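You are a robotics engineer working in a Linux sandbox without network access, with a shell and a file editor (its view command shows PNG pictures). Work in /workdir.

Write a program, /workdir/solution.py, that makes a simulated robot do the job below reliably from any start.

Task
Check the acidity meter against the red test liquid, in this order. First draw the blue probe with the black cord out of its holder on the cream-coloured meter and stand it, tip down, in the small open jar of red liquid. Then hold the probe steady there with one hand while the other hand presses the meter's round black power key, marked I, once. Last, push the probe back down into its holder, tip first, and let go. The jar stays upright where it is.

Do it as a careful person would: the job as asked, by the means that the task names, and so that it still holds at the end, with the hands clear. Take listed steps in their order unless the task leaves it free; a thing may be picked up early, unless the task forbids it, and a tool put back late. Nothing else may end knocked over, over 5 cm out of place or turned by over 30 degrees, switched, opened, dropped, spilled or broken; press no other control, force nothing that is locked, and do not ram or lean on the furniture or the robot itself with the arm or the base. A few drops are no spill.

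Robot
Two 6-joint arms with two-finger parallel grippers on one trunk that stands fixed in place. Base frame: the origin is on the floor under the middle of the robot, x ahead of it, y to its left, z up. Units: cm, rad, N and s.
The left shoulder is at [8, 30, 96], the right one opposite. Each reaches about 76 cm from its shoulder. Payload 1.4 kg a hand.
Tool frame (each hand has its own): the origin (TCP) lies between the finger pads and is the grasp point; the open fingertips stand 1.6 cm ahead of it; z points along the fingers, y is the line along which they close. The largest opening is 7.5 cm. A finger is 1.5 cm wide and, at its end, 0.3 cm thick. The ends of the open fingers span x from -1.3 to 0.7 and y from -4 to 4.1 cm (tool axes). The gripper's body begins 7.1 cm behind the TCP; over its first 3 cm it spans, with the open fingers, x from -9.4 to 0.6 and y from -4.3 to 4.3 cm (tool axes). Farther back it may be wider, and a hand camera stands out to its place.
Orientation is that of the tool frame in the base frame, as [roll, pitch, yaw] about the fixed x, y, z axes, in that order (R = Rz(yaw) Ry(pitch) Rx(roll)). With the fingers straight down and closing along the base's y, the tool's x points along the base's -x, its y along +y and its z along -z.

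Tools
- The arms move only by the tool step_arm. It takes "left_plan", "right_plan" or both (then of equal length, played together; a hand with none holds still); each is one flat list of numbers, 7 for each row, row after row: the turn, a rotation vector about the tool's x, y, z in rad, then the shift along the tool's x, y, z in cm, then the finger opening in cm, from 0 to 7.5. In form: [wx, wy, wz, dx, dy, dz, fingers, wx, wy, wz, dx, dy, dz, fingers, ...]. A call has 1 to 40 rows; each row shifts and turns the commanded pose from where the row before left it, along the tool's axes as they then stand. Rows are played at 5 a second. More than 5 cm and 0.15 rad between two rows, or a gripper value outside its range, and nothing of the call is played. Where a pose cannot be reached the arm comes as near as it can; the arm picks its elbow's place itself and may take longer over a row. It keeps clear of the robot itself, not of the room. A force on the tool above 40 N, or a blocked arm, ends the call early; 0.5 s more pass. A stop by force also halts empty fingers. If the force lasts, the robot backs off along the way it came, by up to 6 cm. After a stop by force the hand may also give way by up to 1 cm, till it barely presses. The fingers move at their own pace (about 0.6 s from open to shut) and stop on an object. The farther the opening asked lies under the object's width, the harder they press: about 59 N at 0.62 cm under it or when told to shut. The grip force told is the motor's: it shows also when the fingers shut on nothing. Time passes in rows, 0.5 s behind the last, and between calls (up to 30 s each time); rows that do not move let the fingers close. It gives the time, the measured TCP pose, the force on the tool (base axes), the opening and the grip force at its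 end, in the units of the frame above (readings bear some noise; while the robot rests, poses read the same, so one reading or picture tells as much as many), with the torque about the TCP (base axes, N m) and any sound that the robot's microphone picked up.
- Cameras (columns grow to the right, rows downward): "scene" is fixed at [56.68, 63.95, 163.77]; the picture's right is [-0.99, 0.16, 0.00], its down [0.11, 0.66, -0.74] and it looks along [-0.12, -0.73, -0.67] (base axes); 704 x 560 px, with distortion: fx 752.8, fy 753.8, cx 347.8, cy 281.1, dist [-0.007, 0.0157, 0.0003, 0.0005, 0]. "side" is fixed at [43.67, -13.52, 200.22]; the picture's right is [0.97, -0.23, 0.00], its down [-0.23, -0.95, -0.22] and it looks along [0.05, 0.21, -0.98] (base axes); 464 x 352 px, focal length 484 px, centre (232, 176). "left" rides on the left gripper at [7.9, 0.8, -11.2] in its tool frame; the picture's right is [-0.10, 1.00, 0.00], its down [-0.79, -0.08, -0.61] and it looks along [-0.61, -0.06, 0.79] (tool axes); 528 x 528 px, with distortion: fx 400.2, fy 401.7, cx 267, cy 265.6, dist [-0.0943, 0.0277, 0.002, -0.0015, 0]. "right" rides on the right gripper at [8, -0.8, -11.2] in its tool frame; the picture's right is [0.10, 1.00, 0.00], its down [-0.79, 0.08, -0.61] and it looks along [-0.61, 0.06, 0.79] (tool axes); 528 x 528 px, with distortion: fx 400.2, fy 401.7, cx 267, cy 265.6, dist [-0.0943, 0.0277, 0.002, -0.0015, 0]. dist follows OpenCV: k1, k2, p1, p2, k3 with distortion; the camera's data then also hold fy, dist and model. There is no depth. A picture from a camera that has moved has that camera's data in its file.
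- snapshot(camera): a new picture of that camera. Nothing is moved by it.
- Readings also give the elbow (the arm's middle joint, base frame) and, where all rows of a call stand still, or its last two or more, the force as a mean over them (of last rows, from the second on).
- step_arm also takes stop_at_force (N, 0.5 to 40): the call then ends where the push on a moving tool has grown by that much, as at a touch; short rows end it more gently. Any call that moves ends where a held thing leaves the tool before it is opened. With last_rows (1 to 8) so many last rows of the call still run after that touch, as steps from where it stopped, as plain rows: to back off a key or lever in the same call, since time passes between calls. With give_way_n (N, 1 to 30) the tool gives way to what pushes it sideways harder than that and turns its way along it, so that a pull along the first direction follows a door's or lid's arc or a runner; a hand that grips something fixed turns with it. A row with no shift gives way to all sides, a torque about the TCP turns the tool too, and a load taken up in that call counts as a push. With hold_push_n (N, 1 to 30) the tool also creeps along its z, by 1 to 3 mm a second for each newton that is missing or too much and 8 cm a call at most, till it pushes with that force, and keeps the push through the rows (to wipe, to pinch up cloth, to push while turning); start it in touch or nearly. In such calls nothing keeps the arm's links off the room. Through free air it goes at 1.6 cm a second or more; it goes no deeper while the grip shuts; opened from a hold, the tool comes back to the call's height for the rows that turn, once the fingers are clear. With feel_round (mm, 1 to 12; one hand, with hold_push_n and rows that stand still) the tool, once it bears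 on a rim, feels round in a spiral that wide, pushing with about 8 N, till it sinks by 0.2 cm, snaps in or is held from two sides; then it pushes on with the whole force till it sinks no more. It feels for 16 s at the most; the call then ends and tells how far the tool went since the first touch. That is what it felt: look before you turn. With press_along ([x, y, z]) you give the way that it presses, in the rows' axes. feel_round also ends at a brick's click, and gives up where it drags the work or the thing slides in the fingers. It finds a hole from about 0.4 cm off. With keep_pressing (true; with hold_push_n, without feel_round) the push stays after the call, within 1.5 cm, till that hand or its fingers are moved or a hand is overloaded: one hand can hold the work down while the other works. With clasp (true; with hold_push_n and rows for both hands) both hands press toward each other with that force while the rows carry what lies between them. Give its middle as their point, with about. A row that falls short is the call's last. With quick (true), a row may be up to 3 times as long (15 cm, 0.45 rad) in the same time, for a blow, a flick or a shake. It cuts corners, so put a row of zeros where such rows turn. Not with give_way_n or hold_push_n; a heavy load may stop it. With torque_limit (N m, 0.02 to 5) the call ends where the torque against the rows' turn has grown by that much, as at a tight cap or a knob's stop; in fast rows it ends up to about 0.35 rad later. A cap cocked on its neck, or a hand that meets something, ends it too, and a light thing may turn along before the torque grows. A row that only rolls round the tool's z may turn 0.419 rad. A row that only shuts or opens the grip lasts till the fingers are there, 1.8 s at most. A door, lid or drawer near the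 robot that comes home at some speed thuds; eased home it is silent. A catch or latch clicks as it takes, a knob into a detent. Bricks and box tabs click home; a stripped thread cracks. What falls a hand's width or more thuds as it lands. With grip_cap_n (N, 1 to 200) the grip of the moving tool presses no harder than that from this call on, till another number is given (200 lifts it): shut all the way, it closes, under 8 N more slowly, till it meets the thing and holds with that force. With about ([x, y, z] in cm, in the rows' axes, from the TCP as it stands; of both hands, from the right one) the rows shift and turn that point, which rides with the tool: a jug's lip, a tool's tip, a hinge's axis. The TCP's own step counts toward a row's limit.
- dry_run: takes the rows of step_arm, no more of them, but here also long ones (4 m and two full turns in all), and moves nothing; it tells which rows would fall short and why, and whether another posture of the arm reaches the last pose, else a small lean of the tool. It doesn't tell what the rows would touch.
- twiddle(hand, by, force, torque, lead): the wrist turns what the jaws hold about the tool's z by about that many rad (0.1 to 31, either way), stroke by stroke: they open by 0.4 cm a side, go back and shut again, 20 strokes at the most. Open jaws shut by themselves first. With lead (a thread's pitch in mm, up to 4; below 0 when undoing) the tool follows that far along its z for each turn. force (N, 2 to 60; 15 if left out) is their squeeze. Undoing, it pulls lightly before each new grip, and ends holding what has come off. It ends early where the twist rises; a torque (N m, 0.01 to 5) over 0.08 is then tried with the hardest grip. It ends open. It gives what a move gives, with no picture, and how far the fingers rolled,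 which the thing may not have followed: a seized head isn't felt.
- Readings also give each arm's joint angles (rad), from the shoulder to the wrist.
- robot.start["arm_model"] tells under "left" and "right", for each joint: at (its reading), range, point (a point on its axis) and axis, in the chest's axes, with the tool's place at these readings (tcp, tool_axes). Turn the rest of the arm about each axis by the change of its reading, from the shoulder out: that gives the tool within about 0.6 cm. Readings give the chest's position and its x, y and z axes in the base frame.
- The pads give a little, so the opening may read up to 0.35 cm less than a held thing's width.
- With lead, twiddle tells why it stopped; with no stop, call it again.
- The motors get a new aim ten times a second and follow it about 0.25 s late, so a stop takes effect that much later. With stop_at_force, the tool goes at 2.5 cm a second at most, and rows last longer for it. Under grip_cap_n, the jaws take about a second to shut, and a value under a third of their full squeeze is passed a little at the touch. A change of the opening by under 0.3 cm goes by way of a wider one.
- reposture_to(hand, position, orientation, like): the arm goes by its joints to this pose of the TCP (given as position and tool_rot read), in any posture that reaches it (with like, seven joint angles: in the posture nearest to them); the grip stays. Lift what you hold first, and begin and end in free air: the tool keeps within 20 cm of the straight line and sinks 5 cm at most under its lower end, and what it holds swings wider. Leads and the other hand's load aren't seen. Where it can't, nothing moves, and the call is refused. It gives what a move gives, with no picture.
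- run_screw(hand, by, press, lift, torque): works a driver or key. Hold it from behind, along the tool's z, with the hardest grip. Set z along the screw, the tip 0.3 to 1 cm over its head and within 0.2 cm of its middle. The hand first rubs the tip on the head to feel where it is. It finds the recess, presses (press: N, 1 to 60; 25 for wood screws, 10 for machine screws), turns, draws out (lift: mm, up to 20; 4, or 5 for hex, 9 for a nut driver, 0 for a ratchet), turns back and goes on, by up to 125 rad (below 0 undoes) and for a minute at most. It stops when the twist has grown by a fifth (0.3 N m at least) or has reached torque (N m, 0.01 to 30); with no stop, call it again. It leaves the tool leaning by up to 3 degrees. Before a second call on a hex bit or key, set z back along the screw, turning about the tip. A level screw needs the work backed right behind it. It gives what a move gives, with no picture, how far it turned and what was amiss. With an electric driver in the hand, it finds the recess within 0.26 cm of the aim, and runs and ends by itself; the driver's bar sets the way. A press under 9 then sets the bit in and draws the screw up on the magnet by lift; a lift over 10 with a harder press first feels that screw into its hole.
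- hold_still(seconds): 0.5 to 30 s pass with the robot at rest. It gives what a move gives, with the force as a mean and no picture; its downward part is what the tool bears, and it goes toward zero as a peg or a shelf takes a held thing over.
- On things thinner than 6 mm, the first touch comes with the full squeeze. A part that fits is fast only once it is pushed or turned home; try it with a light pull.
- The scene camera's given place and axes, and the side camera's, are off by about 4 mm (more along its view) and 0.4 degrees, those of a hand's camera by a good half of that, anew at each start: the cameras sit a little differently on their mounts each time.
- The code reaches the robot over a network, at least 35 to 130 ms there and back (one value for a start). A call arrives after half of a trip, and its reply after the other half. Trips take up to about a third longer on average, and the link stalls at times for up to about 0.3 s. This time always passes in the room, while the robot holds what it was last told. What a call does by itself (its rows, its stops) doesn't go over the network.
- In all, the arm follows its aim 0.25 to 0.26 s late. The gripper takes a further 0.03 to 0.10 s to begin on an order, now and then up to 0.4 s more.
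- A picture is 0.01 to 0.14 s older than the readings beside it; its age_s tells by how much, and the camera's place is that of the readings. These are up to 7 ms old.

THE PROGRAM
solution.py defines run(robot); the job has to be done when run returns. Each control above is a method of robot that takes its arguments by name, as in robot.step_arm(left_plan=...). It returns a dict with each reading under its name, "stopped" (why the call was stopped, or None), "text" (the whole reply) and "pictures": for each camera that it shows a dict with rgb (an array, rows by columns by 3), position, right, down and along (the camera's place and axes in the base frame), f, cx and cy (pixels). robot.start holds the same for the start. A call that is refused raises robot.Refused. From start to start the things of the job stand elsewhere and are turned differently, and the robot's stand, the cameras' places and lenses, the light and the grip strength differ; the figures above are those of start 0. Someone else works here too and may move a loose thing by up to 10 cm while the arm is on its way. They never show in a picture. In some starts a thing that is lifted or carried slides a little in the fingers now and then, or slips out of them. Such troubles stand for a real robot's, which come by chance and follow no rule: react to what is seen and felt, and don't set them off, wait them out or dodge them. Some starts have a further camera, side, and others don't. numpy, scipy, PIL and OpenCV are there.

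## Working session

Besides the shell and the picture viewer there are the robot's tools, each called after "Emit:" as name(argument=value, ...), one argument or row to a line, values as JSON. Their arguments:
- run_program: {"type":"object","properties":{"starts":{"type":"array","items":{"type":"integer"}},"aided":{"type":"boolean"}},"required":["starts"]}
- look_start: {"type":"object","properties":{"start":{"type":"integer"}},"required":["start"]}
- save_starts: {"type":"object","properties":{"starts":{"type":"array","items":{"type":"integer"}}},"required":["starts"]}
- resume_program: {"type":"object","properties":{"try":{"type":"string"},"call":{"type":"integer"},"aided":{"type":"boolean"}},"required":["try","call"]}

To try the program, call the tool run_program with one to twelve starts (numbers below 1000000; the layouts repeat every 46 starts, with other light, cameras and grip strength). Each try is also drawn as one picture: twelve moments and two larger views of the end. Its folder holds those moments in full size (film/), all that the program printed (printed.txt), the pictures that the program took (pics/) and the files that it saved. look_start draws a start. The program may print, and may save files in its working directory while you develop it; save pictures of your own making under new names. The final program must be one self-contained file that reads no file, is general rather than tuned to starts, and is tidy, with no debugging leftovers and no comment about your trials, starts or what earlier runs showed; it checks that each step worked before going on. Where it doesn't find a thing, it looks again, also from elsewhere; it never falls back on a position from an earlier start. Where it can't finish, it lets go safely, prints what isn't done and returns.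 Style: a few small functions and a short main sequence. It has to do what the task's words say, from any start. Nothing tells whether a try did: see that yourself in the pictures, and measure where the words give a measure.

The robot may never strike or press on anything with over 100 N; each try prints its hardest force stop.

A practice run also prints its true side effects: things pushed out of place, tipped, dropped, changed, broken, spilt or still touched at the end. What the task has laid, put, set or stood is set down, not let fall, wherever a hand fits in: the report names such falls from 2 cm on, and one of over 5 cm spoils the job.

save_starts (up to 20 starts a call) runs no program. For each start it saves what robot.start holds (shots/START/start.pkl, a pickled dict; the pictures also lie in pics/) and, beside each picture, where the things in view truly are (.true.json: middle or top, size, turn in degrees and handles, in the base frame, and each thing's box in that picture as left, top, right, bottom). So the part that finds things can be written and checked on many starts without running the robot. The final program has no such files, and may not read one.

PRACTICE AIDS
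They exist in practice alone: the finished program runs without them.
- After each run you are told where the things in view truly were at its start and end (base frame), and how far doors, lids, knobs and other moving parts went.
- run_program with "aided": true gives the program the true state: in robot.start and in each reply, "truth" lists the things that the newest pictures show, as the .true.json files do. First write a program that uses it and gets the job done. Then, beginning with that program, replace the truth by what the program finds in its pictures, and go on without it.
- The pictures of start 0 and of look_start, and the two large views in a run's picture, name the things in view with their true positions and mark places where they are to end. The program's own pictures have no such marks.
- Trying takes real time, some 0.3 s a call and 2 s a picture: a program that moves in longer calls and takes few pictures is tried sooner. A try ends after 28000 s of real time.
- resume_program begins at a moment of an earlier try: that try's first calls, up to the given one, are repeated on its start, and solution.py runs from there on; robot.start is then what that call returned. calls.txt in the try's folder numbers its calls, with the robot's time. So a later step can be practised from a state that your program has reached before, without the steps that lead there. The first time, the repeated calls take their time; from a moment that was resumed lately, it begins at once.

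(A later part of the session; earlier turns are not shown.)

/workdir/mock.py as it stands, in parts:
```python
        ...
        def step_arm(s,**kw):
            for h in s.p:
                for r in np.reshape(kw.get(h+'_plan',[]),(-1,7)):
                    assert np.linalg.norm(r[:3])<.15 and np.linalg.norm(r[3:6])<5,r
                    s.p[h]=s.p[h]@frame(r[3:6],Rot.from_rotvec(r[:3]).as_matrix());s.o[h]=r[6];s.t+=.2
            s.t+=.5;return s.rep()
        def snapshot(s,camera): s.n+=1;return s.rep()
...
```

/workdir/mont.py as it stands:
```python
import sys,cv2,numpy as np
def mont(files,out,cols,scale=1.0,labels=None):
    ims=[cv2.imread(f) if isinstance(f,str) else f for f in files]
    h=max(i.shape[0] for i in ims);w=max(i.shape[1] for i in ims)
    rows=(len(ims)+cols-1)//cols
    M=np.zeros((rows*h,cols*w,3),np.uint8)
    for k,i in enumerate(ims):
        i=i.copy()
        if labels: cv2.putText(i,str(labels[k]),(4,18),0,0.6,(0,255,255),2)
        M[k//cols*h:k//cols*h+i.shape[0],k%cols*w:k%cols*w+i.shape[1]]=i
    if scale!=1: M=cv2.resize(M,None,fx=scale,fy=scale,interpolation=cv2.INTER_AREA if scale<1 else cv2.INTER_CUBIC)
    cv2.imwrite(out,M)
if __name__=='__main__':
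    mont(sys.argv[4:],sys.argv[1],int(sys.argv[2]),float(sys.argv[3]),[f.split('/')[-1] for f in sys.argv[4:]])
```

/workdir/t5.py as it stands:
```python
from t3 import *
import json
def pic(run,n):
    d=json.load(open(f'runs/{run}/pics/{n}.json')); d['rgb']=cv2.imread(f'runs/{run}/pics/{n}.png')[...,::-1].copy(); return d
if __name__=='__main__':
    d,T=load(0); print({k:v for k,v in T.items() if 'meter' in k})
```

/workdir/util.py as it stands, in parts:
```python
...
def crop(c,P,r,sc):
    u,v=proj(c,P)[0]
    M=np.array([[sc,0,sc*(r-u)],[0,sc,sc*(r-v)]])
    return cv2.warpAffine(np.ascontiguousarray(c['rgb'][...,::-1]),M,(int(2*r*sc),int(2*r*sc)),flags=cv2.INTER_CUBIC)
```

Emit:
run_program(
  starts=[0,4],
  aided=true,
)

```text
start 0: the program ran to its end; ended at 321 s after 167 calls; force stops 0; side effects: none; picture: runs/011_start0/film.png
truly, at the start (base frame, cm): meter probe middle [68.5, -2.4, 98.5], turned -90.0 degrees; red buffer jar middle [52.9, 13.9, 93.7], turned -135.0 degrees; meter power key middle [64.5, -7.5, 93.4], slid to -0.0 (shut 0.0, open 0.2); probe holder top [68.5, -2.4, 90.9], turned -90.0 degrees; tube clamp lever middle [37.4, -58.5, 101.0], turned to -0.0 degrees (shut 0.0, open 70.0); yellow screw cap middle [47.0, 40.0, 97.1], turned -90.0 degrees; red screw cap middle [42.0, 19.0, 90.7], turned -90.0 degrees; tube connector middle [34.7, -57.9, 90.7], turned -52.0 degrees; yellow buffer jar middle [47.0, 40.0, 93.7], turned -90.0 degrees; white screw cap middle [45.0, 50.0, 97.1], turned -90.0 degrees; sample jar middle [45.0, 50.0, 93.7], turned -90.0 degrees; peristaltic pump middle [46.4, -62.0, 98.2], turned -73.0 degrees; feed tube middle [32.4, -72.0, 94.7]; green test lead middle [53.6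, -46.7, 109.5]; thumb nut middle [59.5, 30.0, 93.3], turned -90.0 degrees; flow cell middle [40.1, -69.7, 114.3], turned -90.0 degrees
truly, at the end (base frame, cm): meter probe middle [68.9, -2.6, 98.5], turned -88.0 degrees; red buffer jar middle [52.9, 13.9, 93.7], turned -135.0 degrees; meter power key middle [64.6, -7.5, 93.4], slid to -0.0 (shut 0.0, open 0.2); probe holder top [68.8, -2.5, 90.9], turned -92.0 degrees; tube clamp lever middle [37.4, -58.5, 101.0], turned to -0.0 degrees (shut 0.0, open 70.0); pump direction switch middle [41.3, -59.5, 103.9], turned to 0.0 degrees (shut -25.0, open 25.0); yellow screw cap middle [47.0, 40.0, 97.1], turned -90.0 degrees; white screw cap middle [45.0, 50.0, 97.1], turned -90.0 degrees; pump inlet tube middle [36.5, -57.2, 93.3]; green test lead middle [53.6, -46.7, 109.5]; yellow buffer jar middle [47.0, 40.0, 93.7], turned -90.0 degrees; sample jar middle [45.0, 50.0, 93.7], turned -90.0 degrees; tube connector middle [34.7, -57.9, 90.7], turned -52.0 degrees; pump track shoe middle [38.4, -64.5, 99.5], slid to -0.0 (shut 0.0, open 0.6); pump rotor middle [38.7, -64.4, 96.2], turned to 0.0 degrees (shut 0.0, open 360.0); flow cell middle [40.1, -69.7, 114.3], turned -90.0 degrees
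truly, parts that move: meter power key slides from 0 (shut) to 2 (open) mm: -0 at the start, -0 to 1.3 on the way, -0 at the end; tube clamp lever turns from 0 (shut) to 70 (open) degrees: -0 at the start, -0 to -0 on the way, -0 at the end; current knob turns from 0 (shut) to 270 (open) degrees: 0 at the start, 0 to 0 on the way, 0 at the end; calibration key slides from 0 (shut) to 2 (open) mm: -0 at the start, -0 to -0 on the way, -0 at the end; dial turns from 0 (shut) to 355 (open) degrees: 0 at the start, 0 to 0 on the way, 0 at the end; supply power switch turns from -12 (shut) to 12 (open) degrees: -12 at the start, -12 to -12 on the way, -12 at the end; output key slides from 0 (shut) to 2 (open) mm: -0 at the start, -0 to -0 on the way, -0 at the end; pump direction switch turns from -25 (shut) to 25 (open) degrees: 0 at the start, 0 to 0 on the way, 0 at the end

start 4: the program ran to its end; ended at 315 s after 144 calls; force stops 0; side effects: none; picture: runs/011_start4/film.png
truly, at the start (base frame, cm): meter probe middle [73.5, -7.4, 98.5], turned -90.0 degrees; red buffer jar middle [60.6, -1.9, 93.7], turned 102.0 degrees; meter power key middle [69.5, -12.5, 93.4], slid to -0.0 (shut 0.0, open 0.2); probe holder top [73.5, -7.4, 90.9], turned -90.0 degrees; yellow buffer jar middle [52.0, 35.0, 93.7], turned -90.0 degrees; red screw cap middle [47.0, 14.0, 90.7], turned -90.0 degrees; yellow screw cap middle [52.0, 35.0, 97.1], turned -90.0 degrees; sample jar middle [50.0, 45.0, 93.7], turned -90.0 degrees; thumb nut middle [64.5, 25.0, 93.3], turned -90.0 degrees; supply power switch middle [64.8, -28.8, 93.5], turned to -12.0 degrees (shut -12.0, open 12.0); current knob middle [64.1, -38.0, 93.6], turned to 0.0 degrees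 (shut 0.0, open 270.0); thumb nut middle [64.5, 17.0, 93.3], turned -90.0 degrees; tube clamp lever middle [42.4, -63.5, 101.0], turned to -0.0 degrees (shut 0.0, open 70.0); bench scale tare button middle [66.1, 42.6, 91.9], slid to -0.0 (shut 0.0, open 0.2); stained titanium electrode middle [66.6, 21.0, 92.2], turned -90.0 degrees; salt-crusted titanium electrode middle [67.7, 33.8, 90.0], turned -98.0 degrees
truly, at the end (base frame, cm): meter probe middle [73.3, -7.4, 98.5], turned -115.0 degrees; red buffer jar middle [60.6, -1.9, 93.7], turned 102.0 degrees; meter power key middle [69.5, -12.5, 93.4], slid to -0.0 (shut 0.0, open 0.2); probe holder top [73.6, -7.4, 90.9], turned -90.0 degrees; tube clamp lever middle [42.4, -63.5, 101.0], turned to -0.0 degrees (shut 0.0, open 70.0); yellow screw cap middle [52.0, 35.0, 97.1], turned -90.0 degrees; pump direction switch middle [46.3, -64.5, 103.9], turned to 0.0 degrees (shut -25.0, open 25.0); pump inlet tube middle [41.5, -62.2, 93.3]; yellow buffer jar middle [52.0, 35.0, 93.7], turned -90.0 degrees; tube connector middle [39.7, -62.9, 90.7], turned -52.0 degrees; green test lead middle [58.6, -51.7, 109.5]; pump track shoe middle [43.4, -69.5, 99.5], slid to -0.0 (shut 0.0, open 0.6); green crocodile clip middle [48.8, -70.4, 118.7], turned -90.0 degrees; pump rotor middle [43.7, -69.4, 96.2], turned to 0.0 degrees (shut 0.0, open 360.0); flow cell middle [45.1, -74.7, 114.3], turned -90.0 degrees; pump speed knob middle [48.8, -71.6, 104.1], turned to 135.0 degrees (shut 0.0, open 270.0)
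truly, parts that move: meter power key slides from 0 (shut) to 2 (open) mm: -0 at the start, -0 to 1.3 on the way, -0 at the end; supply power switch turns from -12 (shut) to 12 (open) degrees: -12 at the start, -12 to -12 on the way, -12 at the end; current knob turns from 0 (shut) to 270 (open) degrees: 0 at the start, 0 to 0 on the way, 0 at the end; tube clamp lever turns from 0 (shut) to 70 (open) degrees: -0 at the start, -0 to -0 on the way, -0 at the end; bench scale tare button slides from 0 (shut) to 2 (open) mm: -0 at the start, -0 to -0 on the way, -0 at the end; calibration key slides from 0 (shut) to 2 (open) mm: -0 at the start, -0 to -0 on the way, -0 at the end; dial turns from 0 (shut) to 355 (open) degrees: 0 at the start, 0 to 0 on the way, -0 at the end; output key slides from 0 (shut) to 2 (open) mm: -0 at the start, -0 to -0 on the way, -0 at the end
```

```bash
cd /workdir; cat > lg.sh <<'E'
#!/bin/bash
# brief log: lg.sh run [pattern-to-drop]
grep -vE "${2:-choose |calib|fingers|watch|  gap |jar \[}" runs/$1/log.txt | sed 's/  */ /g' | cut -c1-170
E
chmod +x lg.sh; ./lg.sh 011_start0 | tail -n +14
```

```text
 31 64 probe [-0. 0.05 8.47] tip [ 0.04 -0.01 0.97] tilt 0.6 [0.31 0.44 0.46 0.67] TRUE [0. 0. 8.5] tilt 0
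 32 71 follow l [-0.41 0.26 13.49] [-14. 7. -0.] lag [ 0.2 0.8 -0.6 0.4 0.4 -0.3] gap 4.47 err [-0.03 0.08 0.18]
 33 74 draw left
 34 80 follow l [-0.2 0.16 8.82] [-15. 6. -0.] lag [-0.1 0.5 -1. 0.2 -0. 0.1] gap 1.41 err [-0.03 0.04 -0.57]
 35 82 steer l [1] [-0.17 0.21 9.14] [-14. 6. -0.] lag [-0.2 -0.1 -0.2 -0.4 0. 0.1] gap 1.41
 39 82 probe [-0.21 0.07 16.45] tip [-0.34 0.1 8.95] tilt 1.0 [0.58 1. 0.98 0.25] TRUE [-0.2 0. 16.5] tilt 1
 39 82 stand_in_jar left
 40 89 follow r [-44.93 -36.52 24.92] [-14. 59. 8.] lag [ 0.6 -0.4 0.4 -0.5 0.9 0.6] gap 7.5 err [-0.1 -0.04 0.04]
 42 100 follow l [-15.77 16.56 8.77] [-20. 6. -0.] lag [-0.4 -0.8 -0. -0. 0.2 -0.2] gap 1.41 err [-0. 0.2 -0.72]
 43 102 steer l [1] [-15.88 16.56 9.11] [-20. 6. -0.] lag [-0.4 -0.9 0. -0.3 -0.1 -0.2] gap 1.41
 44 108 follow r [-25.79 4.66 16.44] [49. 42. -0.] lag [ 0.3 0.6 -0.1 -0.4 0. -0. ] gap 7.5 err [ 0.19 -0.06 0.3 ]
 48 108 probe [-15.7 16.76 16.71] tip [-15.77 16.75 9.21] tilt 0.5 [0.5 1. 0.96 0.73] TRUE [-15.8 16.5 16.6] tilt 0
 49 117 follow l [-15.54 16.36 0.41] [-20. 6. 0.] lag [-0.2 0.4 0.4 -0.3 -0.3 0.1] gap 1.41 err [ 0.02 0.04 -0.19]
 50 118 steer l [1] [-15.46 16.3 0.41] [-20. 5. 0.] lag [-0.2 0.4 0.3 0.2 -0.3 0.2] gap 1.41
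 51 119 steer l [1] [-15.42 16.25 0.4 ] [-20. 5. 0.] lag [-0.2 0.4 0.3 0.3 -0.3 0.1] gap 1.41
 55 119 probe [-15.25 15.57 7.99] tip [-15.51 14.45 0.58] tilt 8.8 [0.12 0.48 0.75 0.23] TRUE [-15.3 16. 7.9] tilt 0
 55 119 press_key right
 56 124 follow r [-13.78 -9.11 13.12] [ 2. 49. -2.] lag [-0.2 0.8 -0.4 0.1 0.4 0.4] gap 7.5 err [-0.13 -0.02 0.19]
 59 124 poke right
 61 132 follow r [-5.36 -5.33 9.96] [ 6. 31. -2.] lag [ 0.2 1.2 -0.7 0. 0.1 -0.2] gap 0.0 err [-0.22 -0.15 -0.01]
 65 135 follow r [-5.2 -5.24 7.19] [ 6. 31. -2.] lag [ 0.2 0.7 1. -1.3 0.1 -0.2] gap 0.0 err [-0.06 -0.06 0.23]
 66 137 steer r [1] [-5.21 -5.23 6.79] [ 6. 31. -2.] lag [ 0.2 1. 0. -0.2 0.2 -0.2] gap 0.0
 66 137 press [ 0.6 -0.05 1.73] False
 67 138 steer r [1] [-5.17 -5.17 6.28] [ 6. 31. -2.] lag [ 0.1 0.9 -0.1 0.2 0.1 0. ] gap 0.0
 67 138 press [ 0.44 -0. 1.24] False
 68 140 steer r [1] [-5.19 -5.22 5.9 ] [ 6. 32. -2.] lag [ 0.2 0.9 -0. -0. 0.2 -0.1] gap 0.0
 68 140 press [ 0.27 -0.06 0.88] False
 69 141 steer r [1] [-5.22 -5.21 5.55] [ 6. 32. -2.] lag [ 0.2 1.2 -0.5 0.5 0.3 -0. ] gap 0.0
 69 141 press [ 0.11 -0.05 0.57] False
 70 143 steer r [1] [-5.3 -5.23 5.1 ] [ 6. 32. -3.] lag [ 0.1 1.1 -0.4 0. 0.1 -0.1] gap 0.0
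 70 143 press [-0.16 -0.07 0.18] False
 71 144 steer r [1] [-5.17 -5.17 4.96] [ 6. 32. -3.] lag [ 0.1 1.2 -0.4 0.6 0.1 -0.1] gap 0.0
 71 144 press [-0.08 -0.01 -0. ] False
 72 146 TEXT heard: click
 72 146 steer r [1] [-5.09 -5.26 4.84] [ 6. 32. -3.] lag [ 0.2 1.5 -0.4 0.7 0.2 -0. ] gap 0.0
 72 146 press [-0.05 -0.1 -0.14] True
 73 150 steer r [1] [-5.32 -5.42 7.89] [ 6. 30. -2.] lag [ 0.3 -1.1 -0.5 -0.1 0.2 0. ] gap 0.0
 75 157 follow r [-12.41 -8.04 12.32] [-1. 51. -1.] lag [ 0.4 -0.2 -1.7 0.9 -0.1 -0. ] gap 7.47 err [-0.07 -0.19 -0.33]
 78 157 display 0.0 0.0
 78 157 lift_from_jar left
 79 164 follow l [-15.71 14.57 9.17] [-20. 6. 0.] lag [-0.3 -0.9 -1. 0.3 -0.4 0. ] gap 1.41 err [ 0.01 0.03 -0.82]
 79 164 put_back left
 79 164 line_up left
 80 171 follow r [-44.96 -36.65 24.87] [-15. 59. 8.] lag [ 0.4 0. -0.1 -0.3 -0.3 0. ] gap 7.47 err [-0.28 -0.07 -0.06]
 82 182 follow l [-0.09 0.19 9.58] [-11. 5. 9.] lag [-0.2 0.6 -0.7 0.2 -0.2 -0.1] gap 1.41 err [ 0.03 0.12 -0.31]
 83 188 follow r [-18.93 -12.99 14.77] [15. 43. -2.] lag [ 0.3 1.1 -0.5 -0.2 0.2 -0.1] gap 7.47 err [-0.23 -0.23 -0.14]
 87 188 probe [-0.13 0.68 16.98] tip [0.15 1.74 9.56] tilt 8.4 [0.54 1. 0.9 0.75] TRUE [-0.1 0.6 17. ] tilt 9
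 88 192 follow l [-0.02 0.09 8.54] [-14. 6. 1.] lag [ 0.3 -1.2 -0.3 0.1 0.6 -0.3] gap 1.41 err [ 0.15 -0.09 -1.25]
 89 194 steer l [3, 4] [-0.03 0.04 8.58] [-15. 6. 0.] lag [ 0.1 -1.1 -0.4 -0.1 0.2 -0.3] gap 1.41
 90 195 steer l [1] [-0.11 0.16 8.85] [-15. 6. 0.] lag [ 0.1 -1.3 -0.4 -0.4 0.1 -0.4] gap 1.41
 91 197 steer l [1] [-0.15 0.07 9.14] [-15. 6. 0.] lag [ 0.1 -1.5 -0.2 -0.6 0. -0. ] gap 1.41
 95 197 probe [-0.06 -0.25 16.51] tip [-0.14 -0.26 9.01] tilt 0.6 [0.56 1. 0.98 0.33] TRUE [-0.1 -0.3 16.6] tilt 0
 96 199 steer l [3, 4] [-0.21 -0.16 9.39] [-15. 5. -0.] lag [-0. -1.4 0. -0.7 -0.6 -0. ] gap 1.41
 97 201 steer l [3, 4] [-0.11 0.03 9.55] [-14. 5. -0.] lag [ 0. -1.4 0.3 -1.2 -0.2 0. ] gap 1.41
 98 202 steer l [3, 4] [ 0.08 -0. 9.82] [-13. 5. -0.] lag [ 0.1 -1.4 0.3 -0.8 -0.1 -0. ] gap 1.41
102 202 probe [ 0.14 0.03 17.32] tip [ 0.18 -0.05 9.82] tilt 0.7 [0.54 1. 0.98 0.42] TRUE [ 0.2 0. 17.4] tilt 1
103 205 steer l [1] [ 0.02 -0.04 9.28] [-14. 5. -0.] lag [ 0. -0.9 -0.7 -0.2 -0.3 -0. ] gap 1.41
104 206 steer l [1] [0.06 0.02 9.46] [-13. 5. -0.] lag [ 0. -0.4 -0.4 -0.4 -0.1 -0. ] gap 1.41
105 208 steer l [1] [0.07 0.02 9.4 ] [-13. 5. -0.] lag [ 0. 0. -0.2 -0.5 -0.1 -0.1] gap 1.41
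106 209 steer l [1] [0.12 0.03 9.16] [-13. 5. -0.] lag [-0. 0.4 -0.4 -0.3 -0.2 -0.1] gap 1.41
107 211 steer l [1] [0.11 0.02 8.65] [-13. 5. 0.] lag [-0. 0.7 -0.9 0.1 -0.1 -0.1] gap 1.41
108 212 steer l [1] [0.11 0.02 8.09] [-13. 6. 0.] lag [-0. 0.7 -0.9 -0. -0.2 -0. ] gap 1.41
109 214 steer l [1] [ 0.18 -0.06 7.88] [-13. 6. 0.] lag [ 0. 0.9 -0.6 0. -0.1 -0. ] gap 1.41
110 216 steer l [1] [ 0.43 -0.26 7.87] [-13. 5. 0.] lag [ 0.1 0.8 0. 0.5 -0.1 -0.1] gap 1.41
114 216 probe [ 0.69 -0.18 15.55] tip [ 0.68 -0.21 8.05] tilt 0.2 [0.56 1. 0.98 0.42] TRUE [ 0.7 -0.2 15.6] tilt 0
114 216 inserted 0.6926391231860988 0.0487345195316351
115 218 steer l [1] [ 0.5 -0.19 8.13] [-13. 5. 0.] lag [ 0. -0.1 0.1 0.4 -0.1 0. ] gap 1.41
116 220 steer l [1] [ 0.54 -0.23 8.18] [-14. 5. -0.] lag [ 0. -0.8 -0. 0.7 -0.2 0. ] gap 1.41
117 222 steer l [1] [ 0.44 -0.13 8.24] [-13. 5. 0.] lag [ 0. -1.4 -0.1 0.4 -0.1 0.1] gap 1.41
118 224 steer l [1] [0.2 0.01 8.55] [-13. 6. 0.] lag [ 0. -1.6 -0.2 -0.4 -0.1 0.1] gap 1.41
119 225 steer l [1] [0.19 0.04 9.22] [-13. 5. -0.] lag [ 0. -1.5 -0.3 -0.3 -0. 0.1] gap 1.41
119 225 line_up left
120 231 follow r [-44.86 -36.91 25.02] [-14. 59. 8.] lag [ 0.9 -0.3 -0.6 0.3 0.4 0.5] gap 7.47 err [-0.22 -0.13 0.02]
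121 239 follow l [-0.12 0.29 8.97] [-13. 6. 0.] lag [-0.4 0.6 -0.9 0.5 -0.5 -0.1] gap 1.41 err [ 0.08 0.18 -0.92]
122 246 follow r [-19.93 -8.45 12.66] [ 8. 35. -1.] lag [ 0.3 1. -0.1 -0.3 0.2 0.1] gap 7.47 err [-0.14 -0.2 -0.02]
126 246 probe [ 0.16 0.4 16.21] tip [0.07 0.46 8.71] tilt 0.8 [0.48 0.88 0.98 0.35] TRUE [ 0.2 0.4 16.3] tilt 1
127 248 steer l [3, 4] [-0.14 0.07 8.5 ] [-14. 6. 0.] lag [-0.2 0.1 -0.4 0.2 -0.1 0.1] gap 1.41
128 250 steer l [3, 4] [-0.16 0.07 8.56] [-14. 6. 0.] lag [-0.2 0.2 -0.3 -0.3 -0. 0. ] gap 1.41
129 251 steer l [3, 4] [ 0.09 -0.09 8.85] [-14. 5. 0.] lag [-0.2 -0.1 0.2 -0.3 -0.2 0. ] gap 1.41
130 252 steer l [3, 4] [ 0.06 -0.03 8.78] [-14. 5. 0.] lag [-0.2 -0.1 0.2 -0.2 -0.3 0. ] gap 1.41
131 254 steer l [1] [-0.01 -0.07 8.72] [-14. 6. 0.] lag [-0.2 -0.5 0.1 -0.3 -0.2 0.1] gap 1.41
132 256 steer l [1] [-0.01 -0.06 8.72] [-14. 6. 0.] lag [-0.2 -1. 0.1 -0.3 -0.3 0.1] gap 1.41
133 257 steer l [1] [ 0. -0.06 8.62] [-14. 6. 0.] lag [-0.2 -1.4 -0.2 -0. -0.2 0.1] gap 1.41
134 259 steer l [1] [-0.08 0.01 8.84] [-14. 5. 0.] lag [-0.2 -1.4 -0.8 0.1 -0.3 0.1] gap 1.41
135 260 steer l [1] [-0.16 0.05 9.39] [-14. 5. 0.] lag [-0.2 -1.6 -0. -0.6 -0.3 0.1] gap 1.41
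139 260 probe [ 0.02 -0.01 16.79] tip [-0.02 -0.05 9.29] tilt 0.4 [0.46 0.94 0.96 0.4 ] TRUE [ 0. 0. 16.8] tilt 0
140 263 steer l [1] [-0.14 -0.01 9.31] [-14. 5. 0.] lag [-0.2 -1. -0.1 -0.4 -0.3 0.1] gap 1.41
141 264 steer l [1] [-0.16 -0.08 9.29] [-14. 5. 0.] lag [-0.1 -0.6 -0.1 -0.5 -0.2 0.1] gap 1.41
142 266 steer l [1] [-0.15 -0.08 9.32] [-14. 5. 0.] lag [-0.1 -0.2 0.2 -0.6 -0.2 0.1] gap 1.41
143 268 steer l [1] [-0.04 -0.15 9.01] [-14. 5. 0.] lag [-0.1 0.3 -0.6 0.3 -0.2 0.1] gap 1.41
144 269 steer l [1] [-0.1 -0.12 8.29] [-14. 6. 0.] lag [-0.1 0.4 -0.7 0.1 -0.2 0.1] gap 1.41
145 271 steer l [1] [-0.11 -0.15 7.99] [-14. 6. 0.] lag [-0.1 0.5 -0.5 0. -0.2 0.1] gap 1.41
146 272 steer l [1] [-0.16 -0.12 7.18] [-14. 7. 1.] lag [-0.1 0.5 -0.6 -0.2 -0.3 0.1] gap 1.41
147 274 steer l [1] [-0.09 -0.16 6.6 ] [-14. 7. 1.] lag [-0.1 0.2 -0.3 -0.2 -0.2 0.1] gap 1.41
151 274 probe [ 0.31 -0.29 14.18] tip [ 0.06 -0.17 6.68] tilt 2.1 [0.48 0.79 0.9 0.23] TRUE [ 0.4 -0.3 14.3] tilt 2
151 274 inserted 0.21411070913784394 1.4190427591419308
153 284 follow l [ 0.31 -0.11 0.89] [-15. 4. 0.] lag [ 0.2 -0. 0.9 0.2 0.4 0.1] gap 1.41 err [ 0.19 -0.07 -0.06]
154 286 steer l [1] [ 0.38 -0.11 0.86] [-15. 4. 0.] lag [0.1 0.4 0.7 0.6 0.3 0. ] gap 1.41
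155 288 steer l [1] [ 0.39 -0.09 0.82] [-15. 4. 0.] lag [0.1 0.9 0.5 0.7 0.2 0. ] gap 1.41
156 289 steer l [1] [ 0.41 -0.11 0.81] [-15. 4. 0.] lag [0.1 1.4 0.5 1. 0.3 0. ] gap 1.41
157 291 steer l [1] [ 0.52 -0.16 0.78] [-15. 4. 0.] lag [0.1 1.8 0.3 1.6 0.4 0. ] gap 1.41
158 292 steer l [1] [ 0.69 -0.25 0.74] [-15. 4. 0.] lag [ 0.1 1.9 0.4 2.2 0.3 -0.1] gap 1.41
160 292 METER [ 0.27 -0.1 0. ] -2.0
162 292 probe [ 0.43 -0.22 8.43] tip [ 0.21 -0.08 0.93] tilt 1.9 [0.38 0.38 0.46 0.21] TRUE [ 0.5 -0.3 8.5] tilt 0
162 292 home 0.18577962765820275 7.166421794566617
163 294 steer l [1] [ 0.07 -0.03 0.99] [-15. 4. 0.] lag [ 0.1 1.3 0.5 2.1 0.4 -0.1] gap 1.41
163 294 let_go left
165 304 follow l [-7.59 2.24 12.54] [-16. 5. 0.] lag [-0.3 -1.3 0.1 0.3 -0.6 -0.1] gap 4.53 err [ 0.1 -0.04 -0.83]
166 313 follow l [-44.29 42.79 24.59] [17. 58. -1.] lag [ 0. 0.2 -2.1 1.7 0.1 0.1] gap 4.53 err [ 0.09 0.07 -0.34]
167 320 follow r [-44.76 -36.85 25.08] [-14. 58. 8.] lag [ 0.3 0.1 -0.9 0.6 -0. 0.1] gap 7.47 err [-0.21 0. 0.03]
```

View /workdir/runs/011_start4/film.png

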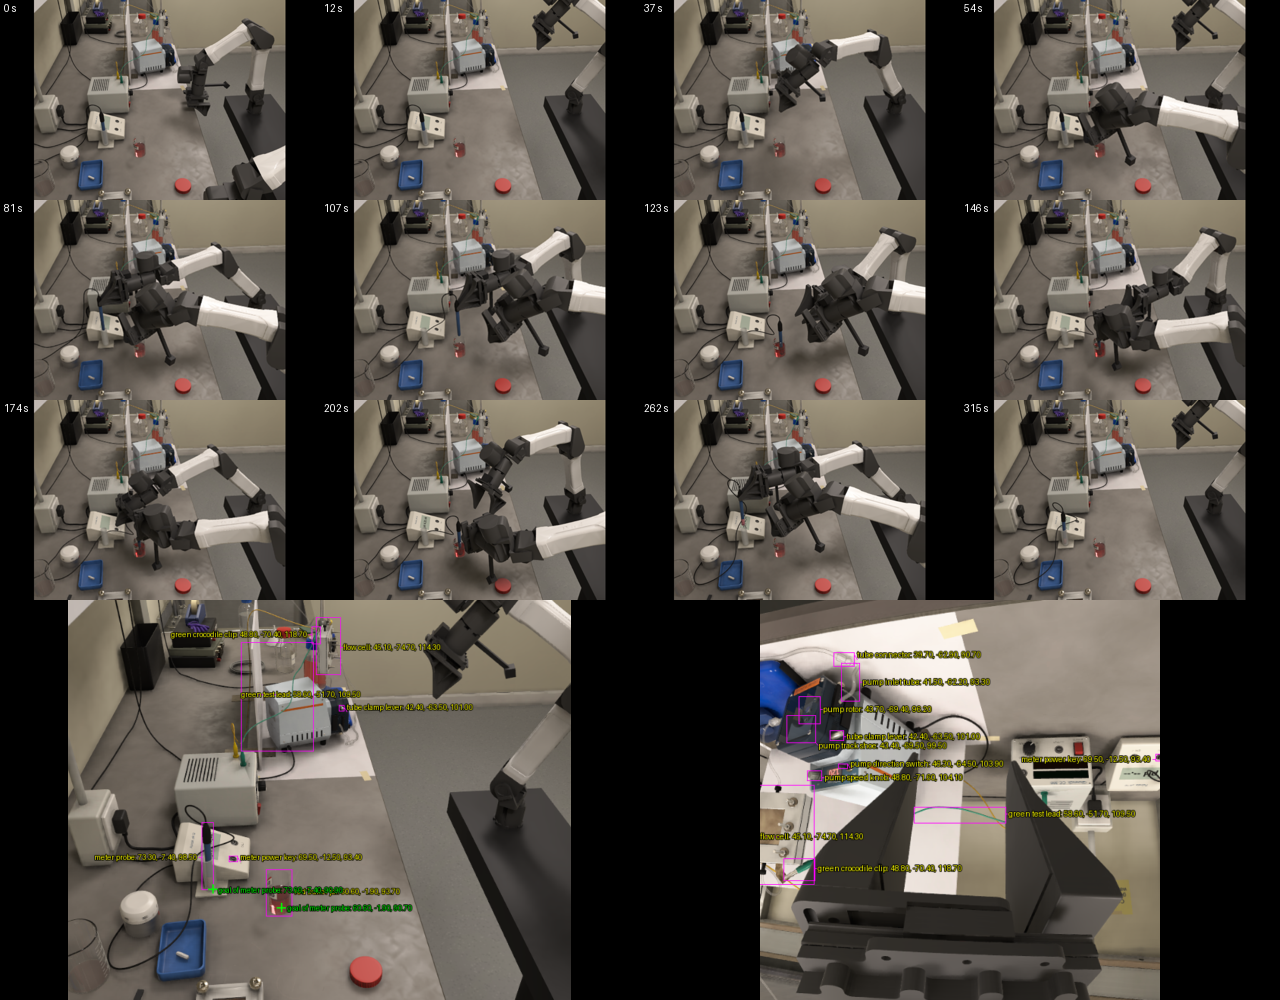

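```bash
cd /workdir; ls runs/011_start0/pics | grep png | tr '\n' ' '; python - <<'E'
import cv2
from mont import mont
ims=[cv2.imread(f'runs/011_start0/pics/{n}.png') for n in ('054_left','055_right','078_right','087_right')]
mont(ims,'m.png',4,0.9)
E
./lg.sh 011_start4 'choose |calib|fingers|watch|  gap |steer|follow' | tail -n +8
```

```text
000_left.png 000_right.png 000_scene.png 000_side.png 004_scene.png 005_side.png 006_scene.png 007_side.png 010_scene.png 011_side.png 012_left.png 014_scene.png 015_side.png 016_left.png 021_scene.png 022_side.png 023_right.png 026_scene.png 027_side.png 028_right.png 036_scene.png 037_side.png 038_left.png 039_right.png 046_scene.png 047_side.png 048_left.png 049_right.png 058_scene.png 059_side.png 060_left.png 061_right.png 066_scene.png 067_side.png 068_left.png 069_right.png 071_scene.png 072_side.png 073_right.png 077_scene.png 078_side.png 079_right.png 093_scene.png 094_side.png 095_right.png 103_scene.png 104_side.png 105_left.png 106_right.png 111_scene.png 112_side.png 113_left.png 114_right.png 118_scene.png 119_side.png 120_left.png 121_right.png 131_scene.png 132_side.png 133_left.png 134_right.png 145_scene.png 146_side.png 147_left.png 148_right.png 159_scene.png 160_side.png 161_left.png 162_right.png 171_scene.png 172_side.png 173_left.png 174_right.png 183_scene.png 184_side.png 185_left.png 186_right.png  25 54 take right
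 31 65 jar [-12.86 5.63] [0. 0.08 0.75 0.28] TRUE [-12.9 5.5 3.7] tilt 0
 31 65 probe [-0. 0.03 8.43] tip [-0.05 0.02 0.93] tilt 0.4 [0.31 0.42 0.5 0.58] TRUE [0. 0. 8.5] tilt 0
 33 75 draw right
 41 86 jar [-12.87 5.62] [0. 0.08 0.72 0.36] TRUE [-12.9 5.5 3.7] tilt 0
 41 86 probe [-0.2 0.1 16.86] tip [-0.02 0.11 9.36] tilt 1.3 [0.54 1. 1. 0.73] TRUE [-0.2 0.1 16.9] tilt 1
 41 86 stand_in_jar right
 48 106 jar [-12.89 5.56] [0. 0.69 0.83 0.64] TRUE [-12.9 5.5 3.7] tilt 0
 48 106 probe [-12.86 5.44 16.52] tip [-12.99 5.38 9.02] tilt 1.1 [0.54 1. 1. 0.5 ] TRUE [-12.9 5.4 16.4] tilt 1
 53 114 jar [-12.86 5.55] [0. 0.39 0.67 0.47] TRUE [-12.9 5.5 3.7] tilt 0
 53 114 probe [-13.32 5.35 7.9 ] tip [-13.34 5.25 0.4 ] tilt 0.8 [0.54 0.73 0.67 0.65] TRUE [-13.4 5.4 7.9] tilt 0
 53 114 change_hands right left
 53 114 let_go right
 59 123 jar [-12.88 5.59] [0. 0.53 0.69 0.61] TRUE [-12.9 5.5 3.7] tilt 0
 59 123 probe [-13.46 5.36 7.89] tip [-13.48 5.31 0.39] tilt 0.4 [0.48 0.71 0.65 0.56] TRUE [-13.5 5.4 7.9] tilt 0
 59 123 take left
 65 131 jar [-12.89 5.6 ] [0. 0. 0.47 0.58] TRUE [-12.9 5.5 3.7] tilt 0
 65 131 probe [-13.33 5.38 7.89] tip [-13.22 5.31 0.39] tilt 1.0 [0.5 0.44 0.02 0.83] TRUE [-13.5 5.4 7.9] tilt 0
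 68 146 press_key right
 73 157 jar [-12.75 5.46] [0.19 0.61 0.53] TRUE [-12.9 5.5 3.7] tilt 0
 73 157 poke right
 78 164 jar [-12.79 5.55] [0. 0.61 0.53] TRUE [-12.9 5.5 3.7] tilt 0
 81 170 press [ 0.54 -0.06 1.59] False
 82 172 press [ 0.24 -0.05 1.07] False
 83 174 press [ 0.28 -0.01 1.02] False
 84 175 press [ 0.06 -0. 0.47] False
 85 177 press [-0.23 -0.04 -0.07] False
 86 178 press [-0.18 -0.06 -0.1 ] False
 87 180 TEXT heard: click
 87 180 press [-0.16 -0.06 -0.22] True
 93 191 jar [-12.77 5.42] [0.14 0.61 0.56] TRUE [-12.9 5.5 3.7] tilt 0
 93 191 display 0.0 0.14
 94 195 change_hands left right
 94 195 let_go left
100 202 jar [-12.92 5.57] [0. 0.58 0.72 0.56] TRUE [-12.9 5.5 3.7] tilt 0
100 202 probe [-12.97 5.72 7.91] tip [-12.97 5.79 0.41] tilt 0.6 [0.5 0.62 0.56 0.81] TRUE [-13. 5.5 7.9] tilt 0
100 202 take right
106 212 jar [-12.84 5.51] [0. 0. 0.75 0.5 ] TRUE [-12.9 5.5 3.7] tilt 0
106 212 probe [-12.63 5.41 8.07] tip [-12.63 5.39 0.57] tilt 0.2 [0.5 0.52 0.48 0.83] TRUE [-13. 5.5 7.9] tilt 0
110 232 lift_from_jar right
111 238 put_back right
111 238 line_up right
119 262 jar [-12.88 5.46] [0. 0.08 0.78 0.03] TRUE [-12.9 5.5 3.7] tilt 0
119 262 probe [-0.41 -0.23 17.52] tip [-0.11 -0.16 10.03] tilt 2.4 [0.58 0.96 1. 0.71] TRUE [-0.4 -0.3 17.5] tilt 2
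130 273 jar [-12.9 5.43] [0. 0.08 0.78 0.06] TRUE [-12.9 5.5 3.7] tilt 0
130 273 probe [-0.03 0.18 14.17] tip [-0.05 0.11 6.67] tilt 0.6 [0.58 0.81 0.83 0.48] TRUE [ 0. 0.1 14.2] tilt 0
130 273 inserted 0.15865769459542367 1.4280914359275556
137 288 METER [0.08 0.04 0. ] -0.3
139 288 jar [-12.91 5.34] [0. 0.11 0.83 0.06] TRUE [-12.9 5.5 3.7] tilt 0
139 288 probe [0.1 0.08 8.5 ] tip [0.22 0.31 1.01] tilt 2.0 [0.4 0.42 0.42 0.25] TRUE [0.1 0. 8.5] tilt 2
139 288 home 0.0594601076810297 7.091671437504559
140 290 let_go right[ WARN:0@0.010] global loadsave.cpp:275 findDecoder imread_('runs/011_start0/pics/054_left.png'): can't open/read file: check file path/integrity
[ WARN:0@0.010] global loadsave.cpp:275 findDecoder imread_('runs/011_start0/pics/055_right.png'): can't open/read file: check file path/integrity
[ WARN:0@0.010] global loadsave.cpp:275 findDecoder imread_('runs/011_start0/pics/078_right.png'): can't open/read file: check file path/integrity
[ WARN:0@0.010] global loadsave.cpp:275 findDecoder imread_('runs/011_start0/pics/087_right.png'): can't open/read file: check file path/integrity
Traceback (most recent call last):
  File "<stdin>", line 4, in <module>
  File "/workdir/mont.py", line 4, in mont
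    h=max(i.shape[0] for i in ims);w=max(i.shape[1] for i in ims)
  File "/workdir/mont.py", line 4, in <genexpr>
    h=max(i.shape[0] for i in ims);w=max(i.shape[1] for i in ims)
          ^^^^^^^
AttributeError: 'NoneType' object has no attribute 'shape'
```

View /workdir/m.png

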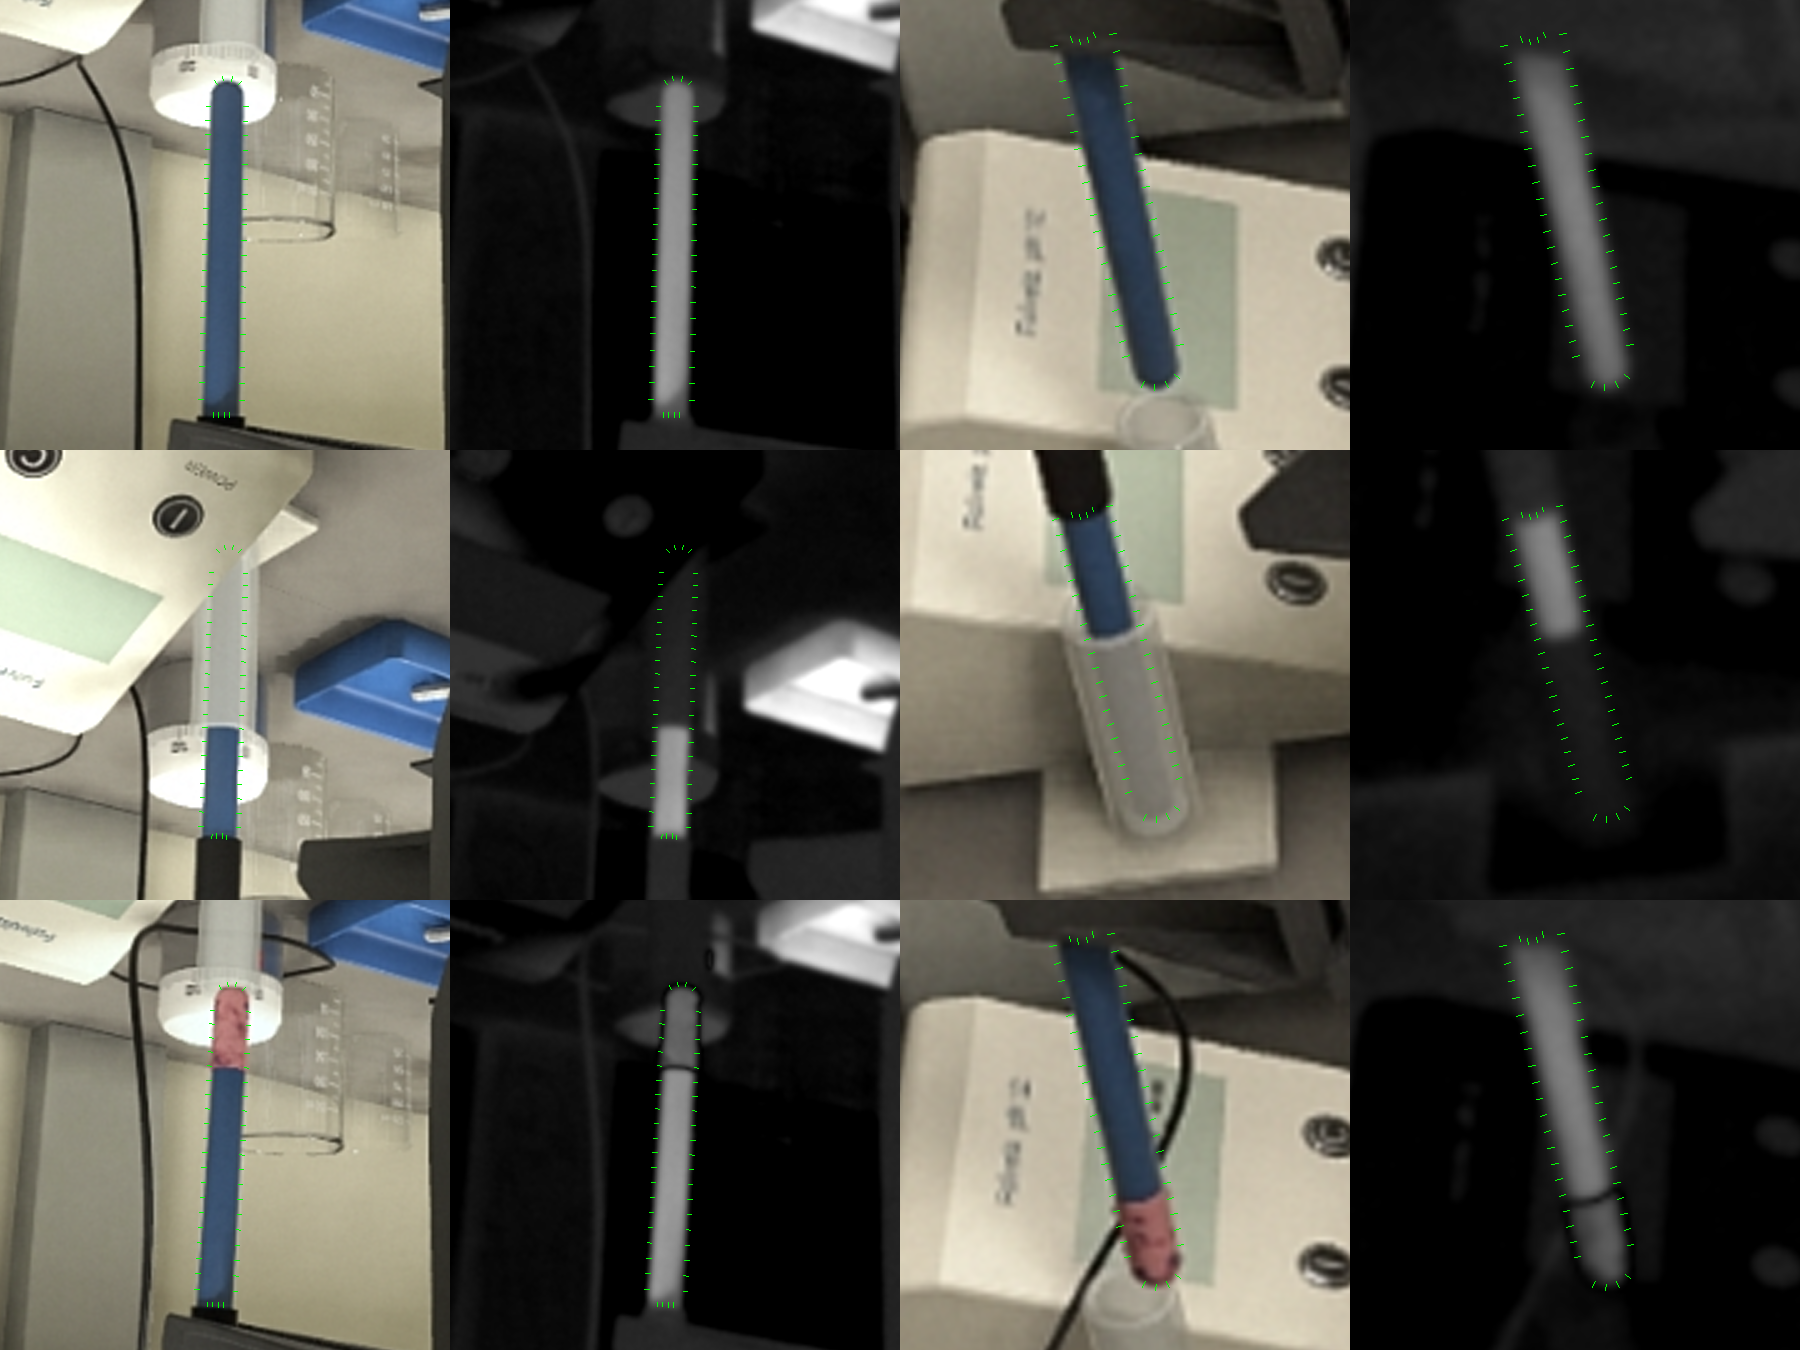

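```bash
cd /workdir; python - <<'E'
import cv2
from mont import mont
ims=[cv2.imread(f'runs/011_start0/pics/{n}.png') for n in ('068_left','069_right','095_right','106_right')]
mont(ims,'m.png',4,0.85)
E
```

```text
(no output)
```

View /workdir/m.png

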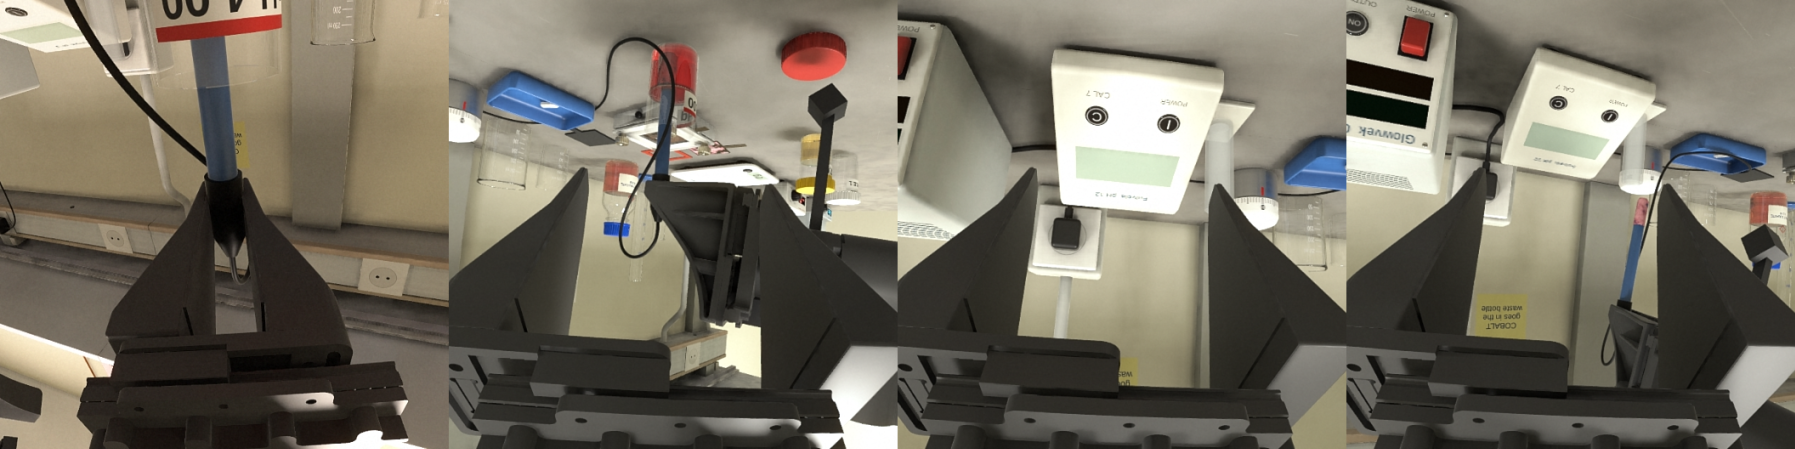

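```bash
cd /workdir; sed -n 82,95p runs/011_start0/calls.txt | cut -c1-260; ls runs/011_start0/film; cat runs/011_start0/printed.txt; python - <<'E'
import cv2,glob
from mont import mont
import numpy as np
from t5 import *
ims=[];lab=[]
for n in ('077_scene','093_scene','103_scene','183_scene','078_side','094_side','104_side','184_side'):
    p=pic('011_start0',n); ims.append(crop(p,(68.5,-10,95),30,4));lab.append(n)
mont(ims,'m.png',8,1,lab)
E
```

```text
82 181.9 s step_arm
83 188.2 s step_arm
84 188.2 s snapshot
85 188.3 s snapshot
86 188.5 s snapshot
87 188.6 s snapshot
88 192.3 s step_arm
89 193.7 s step_arm
90 195.3 s step_arm
91 196.8 s step_arm
92 196.9 s snapshot
93 197.0 s snapshot
94 197.1 s snapshot
95 197.2 s snapshot
00_0s.png
01_15s.png
02_34s.png
03_53s.png
04_81s.png
05_108s.png
06_132s.png
07_157s.png
08_197s.png
09_231s.png
10_274s.png
11_321s.png
```

View /workdir/m.png

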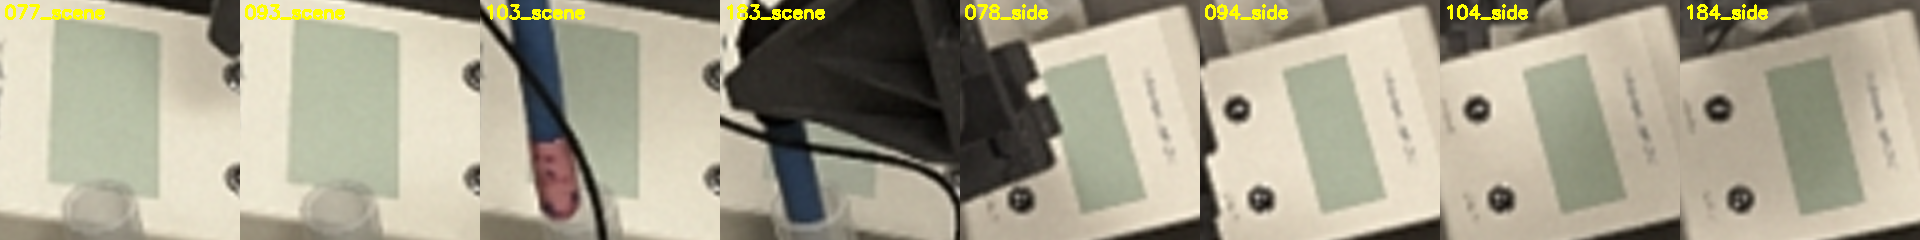

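```bash
cd /workdir; cp solution.py sol_dbg.py; cat > solution.py <<'E'
import numpy as np, cv2
from scipy.spatial.transform import Rotation as R
def run(robot):
    print('start', [l for l in robot.start['text'].split('\n') if not l.startswith(('left','right','chest'))])
    Rm=R.from_euler('xyz',robot.start['right_tool_rot']).as_matrix()
    def snap():
        r=robot.snapshot(camera='scene'); robot.snapshot(camera='right')
        print('  key',[(t['now']) for t in r['truth'] if 'power key' in t['name']])
    snap()
    for dz in (0,-.3,-.3,-.3,0,1,1,1,1,1):
        v=Rm.T@[0,0,dz]
        r=robot.step_arm(right_plan=[0,0,0,*(v/2),0]*2+[0]*14)
        print(dz,r['right_position'],r['right_contact_force'],[l for l in r['text'].split('\n') if not l.startswith(('left','right','chest'))])
        snap()
E
```

```text
(no output)
```

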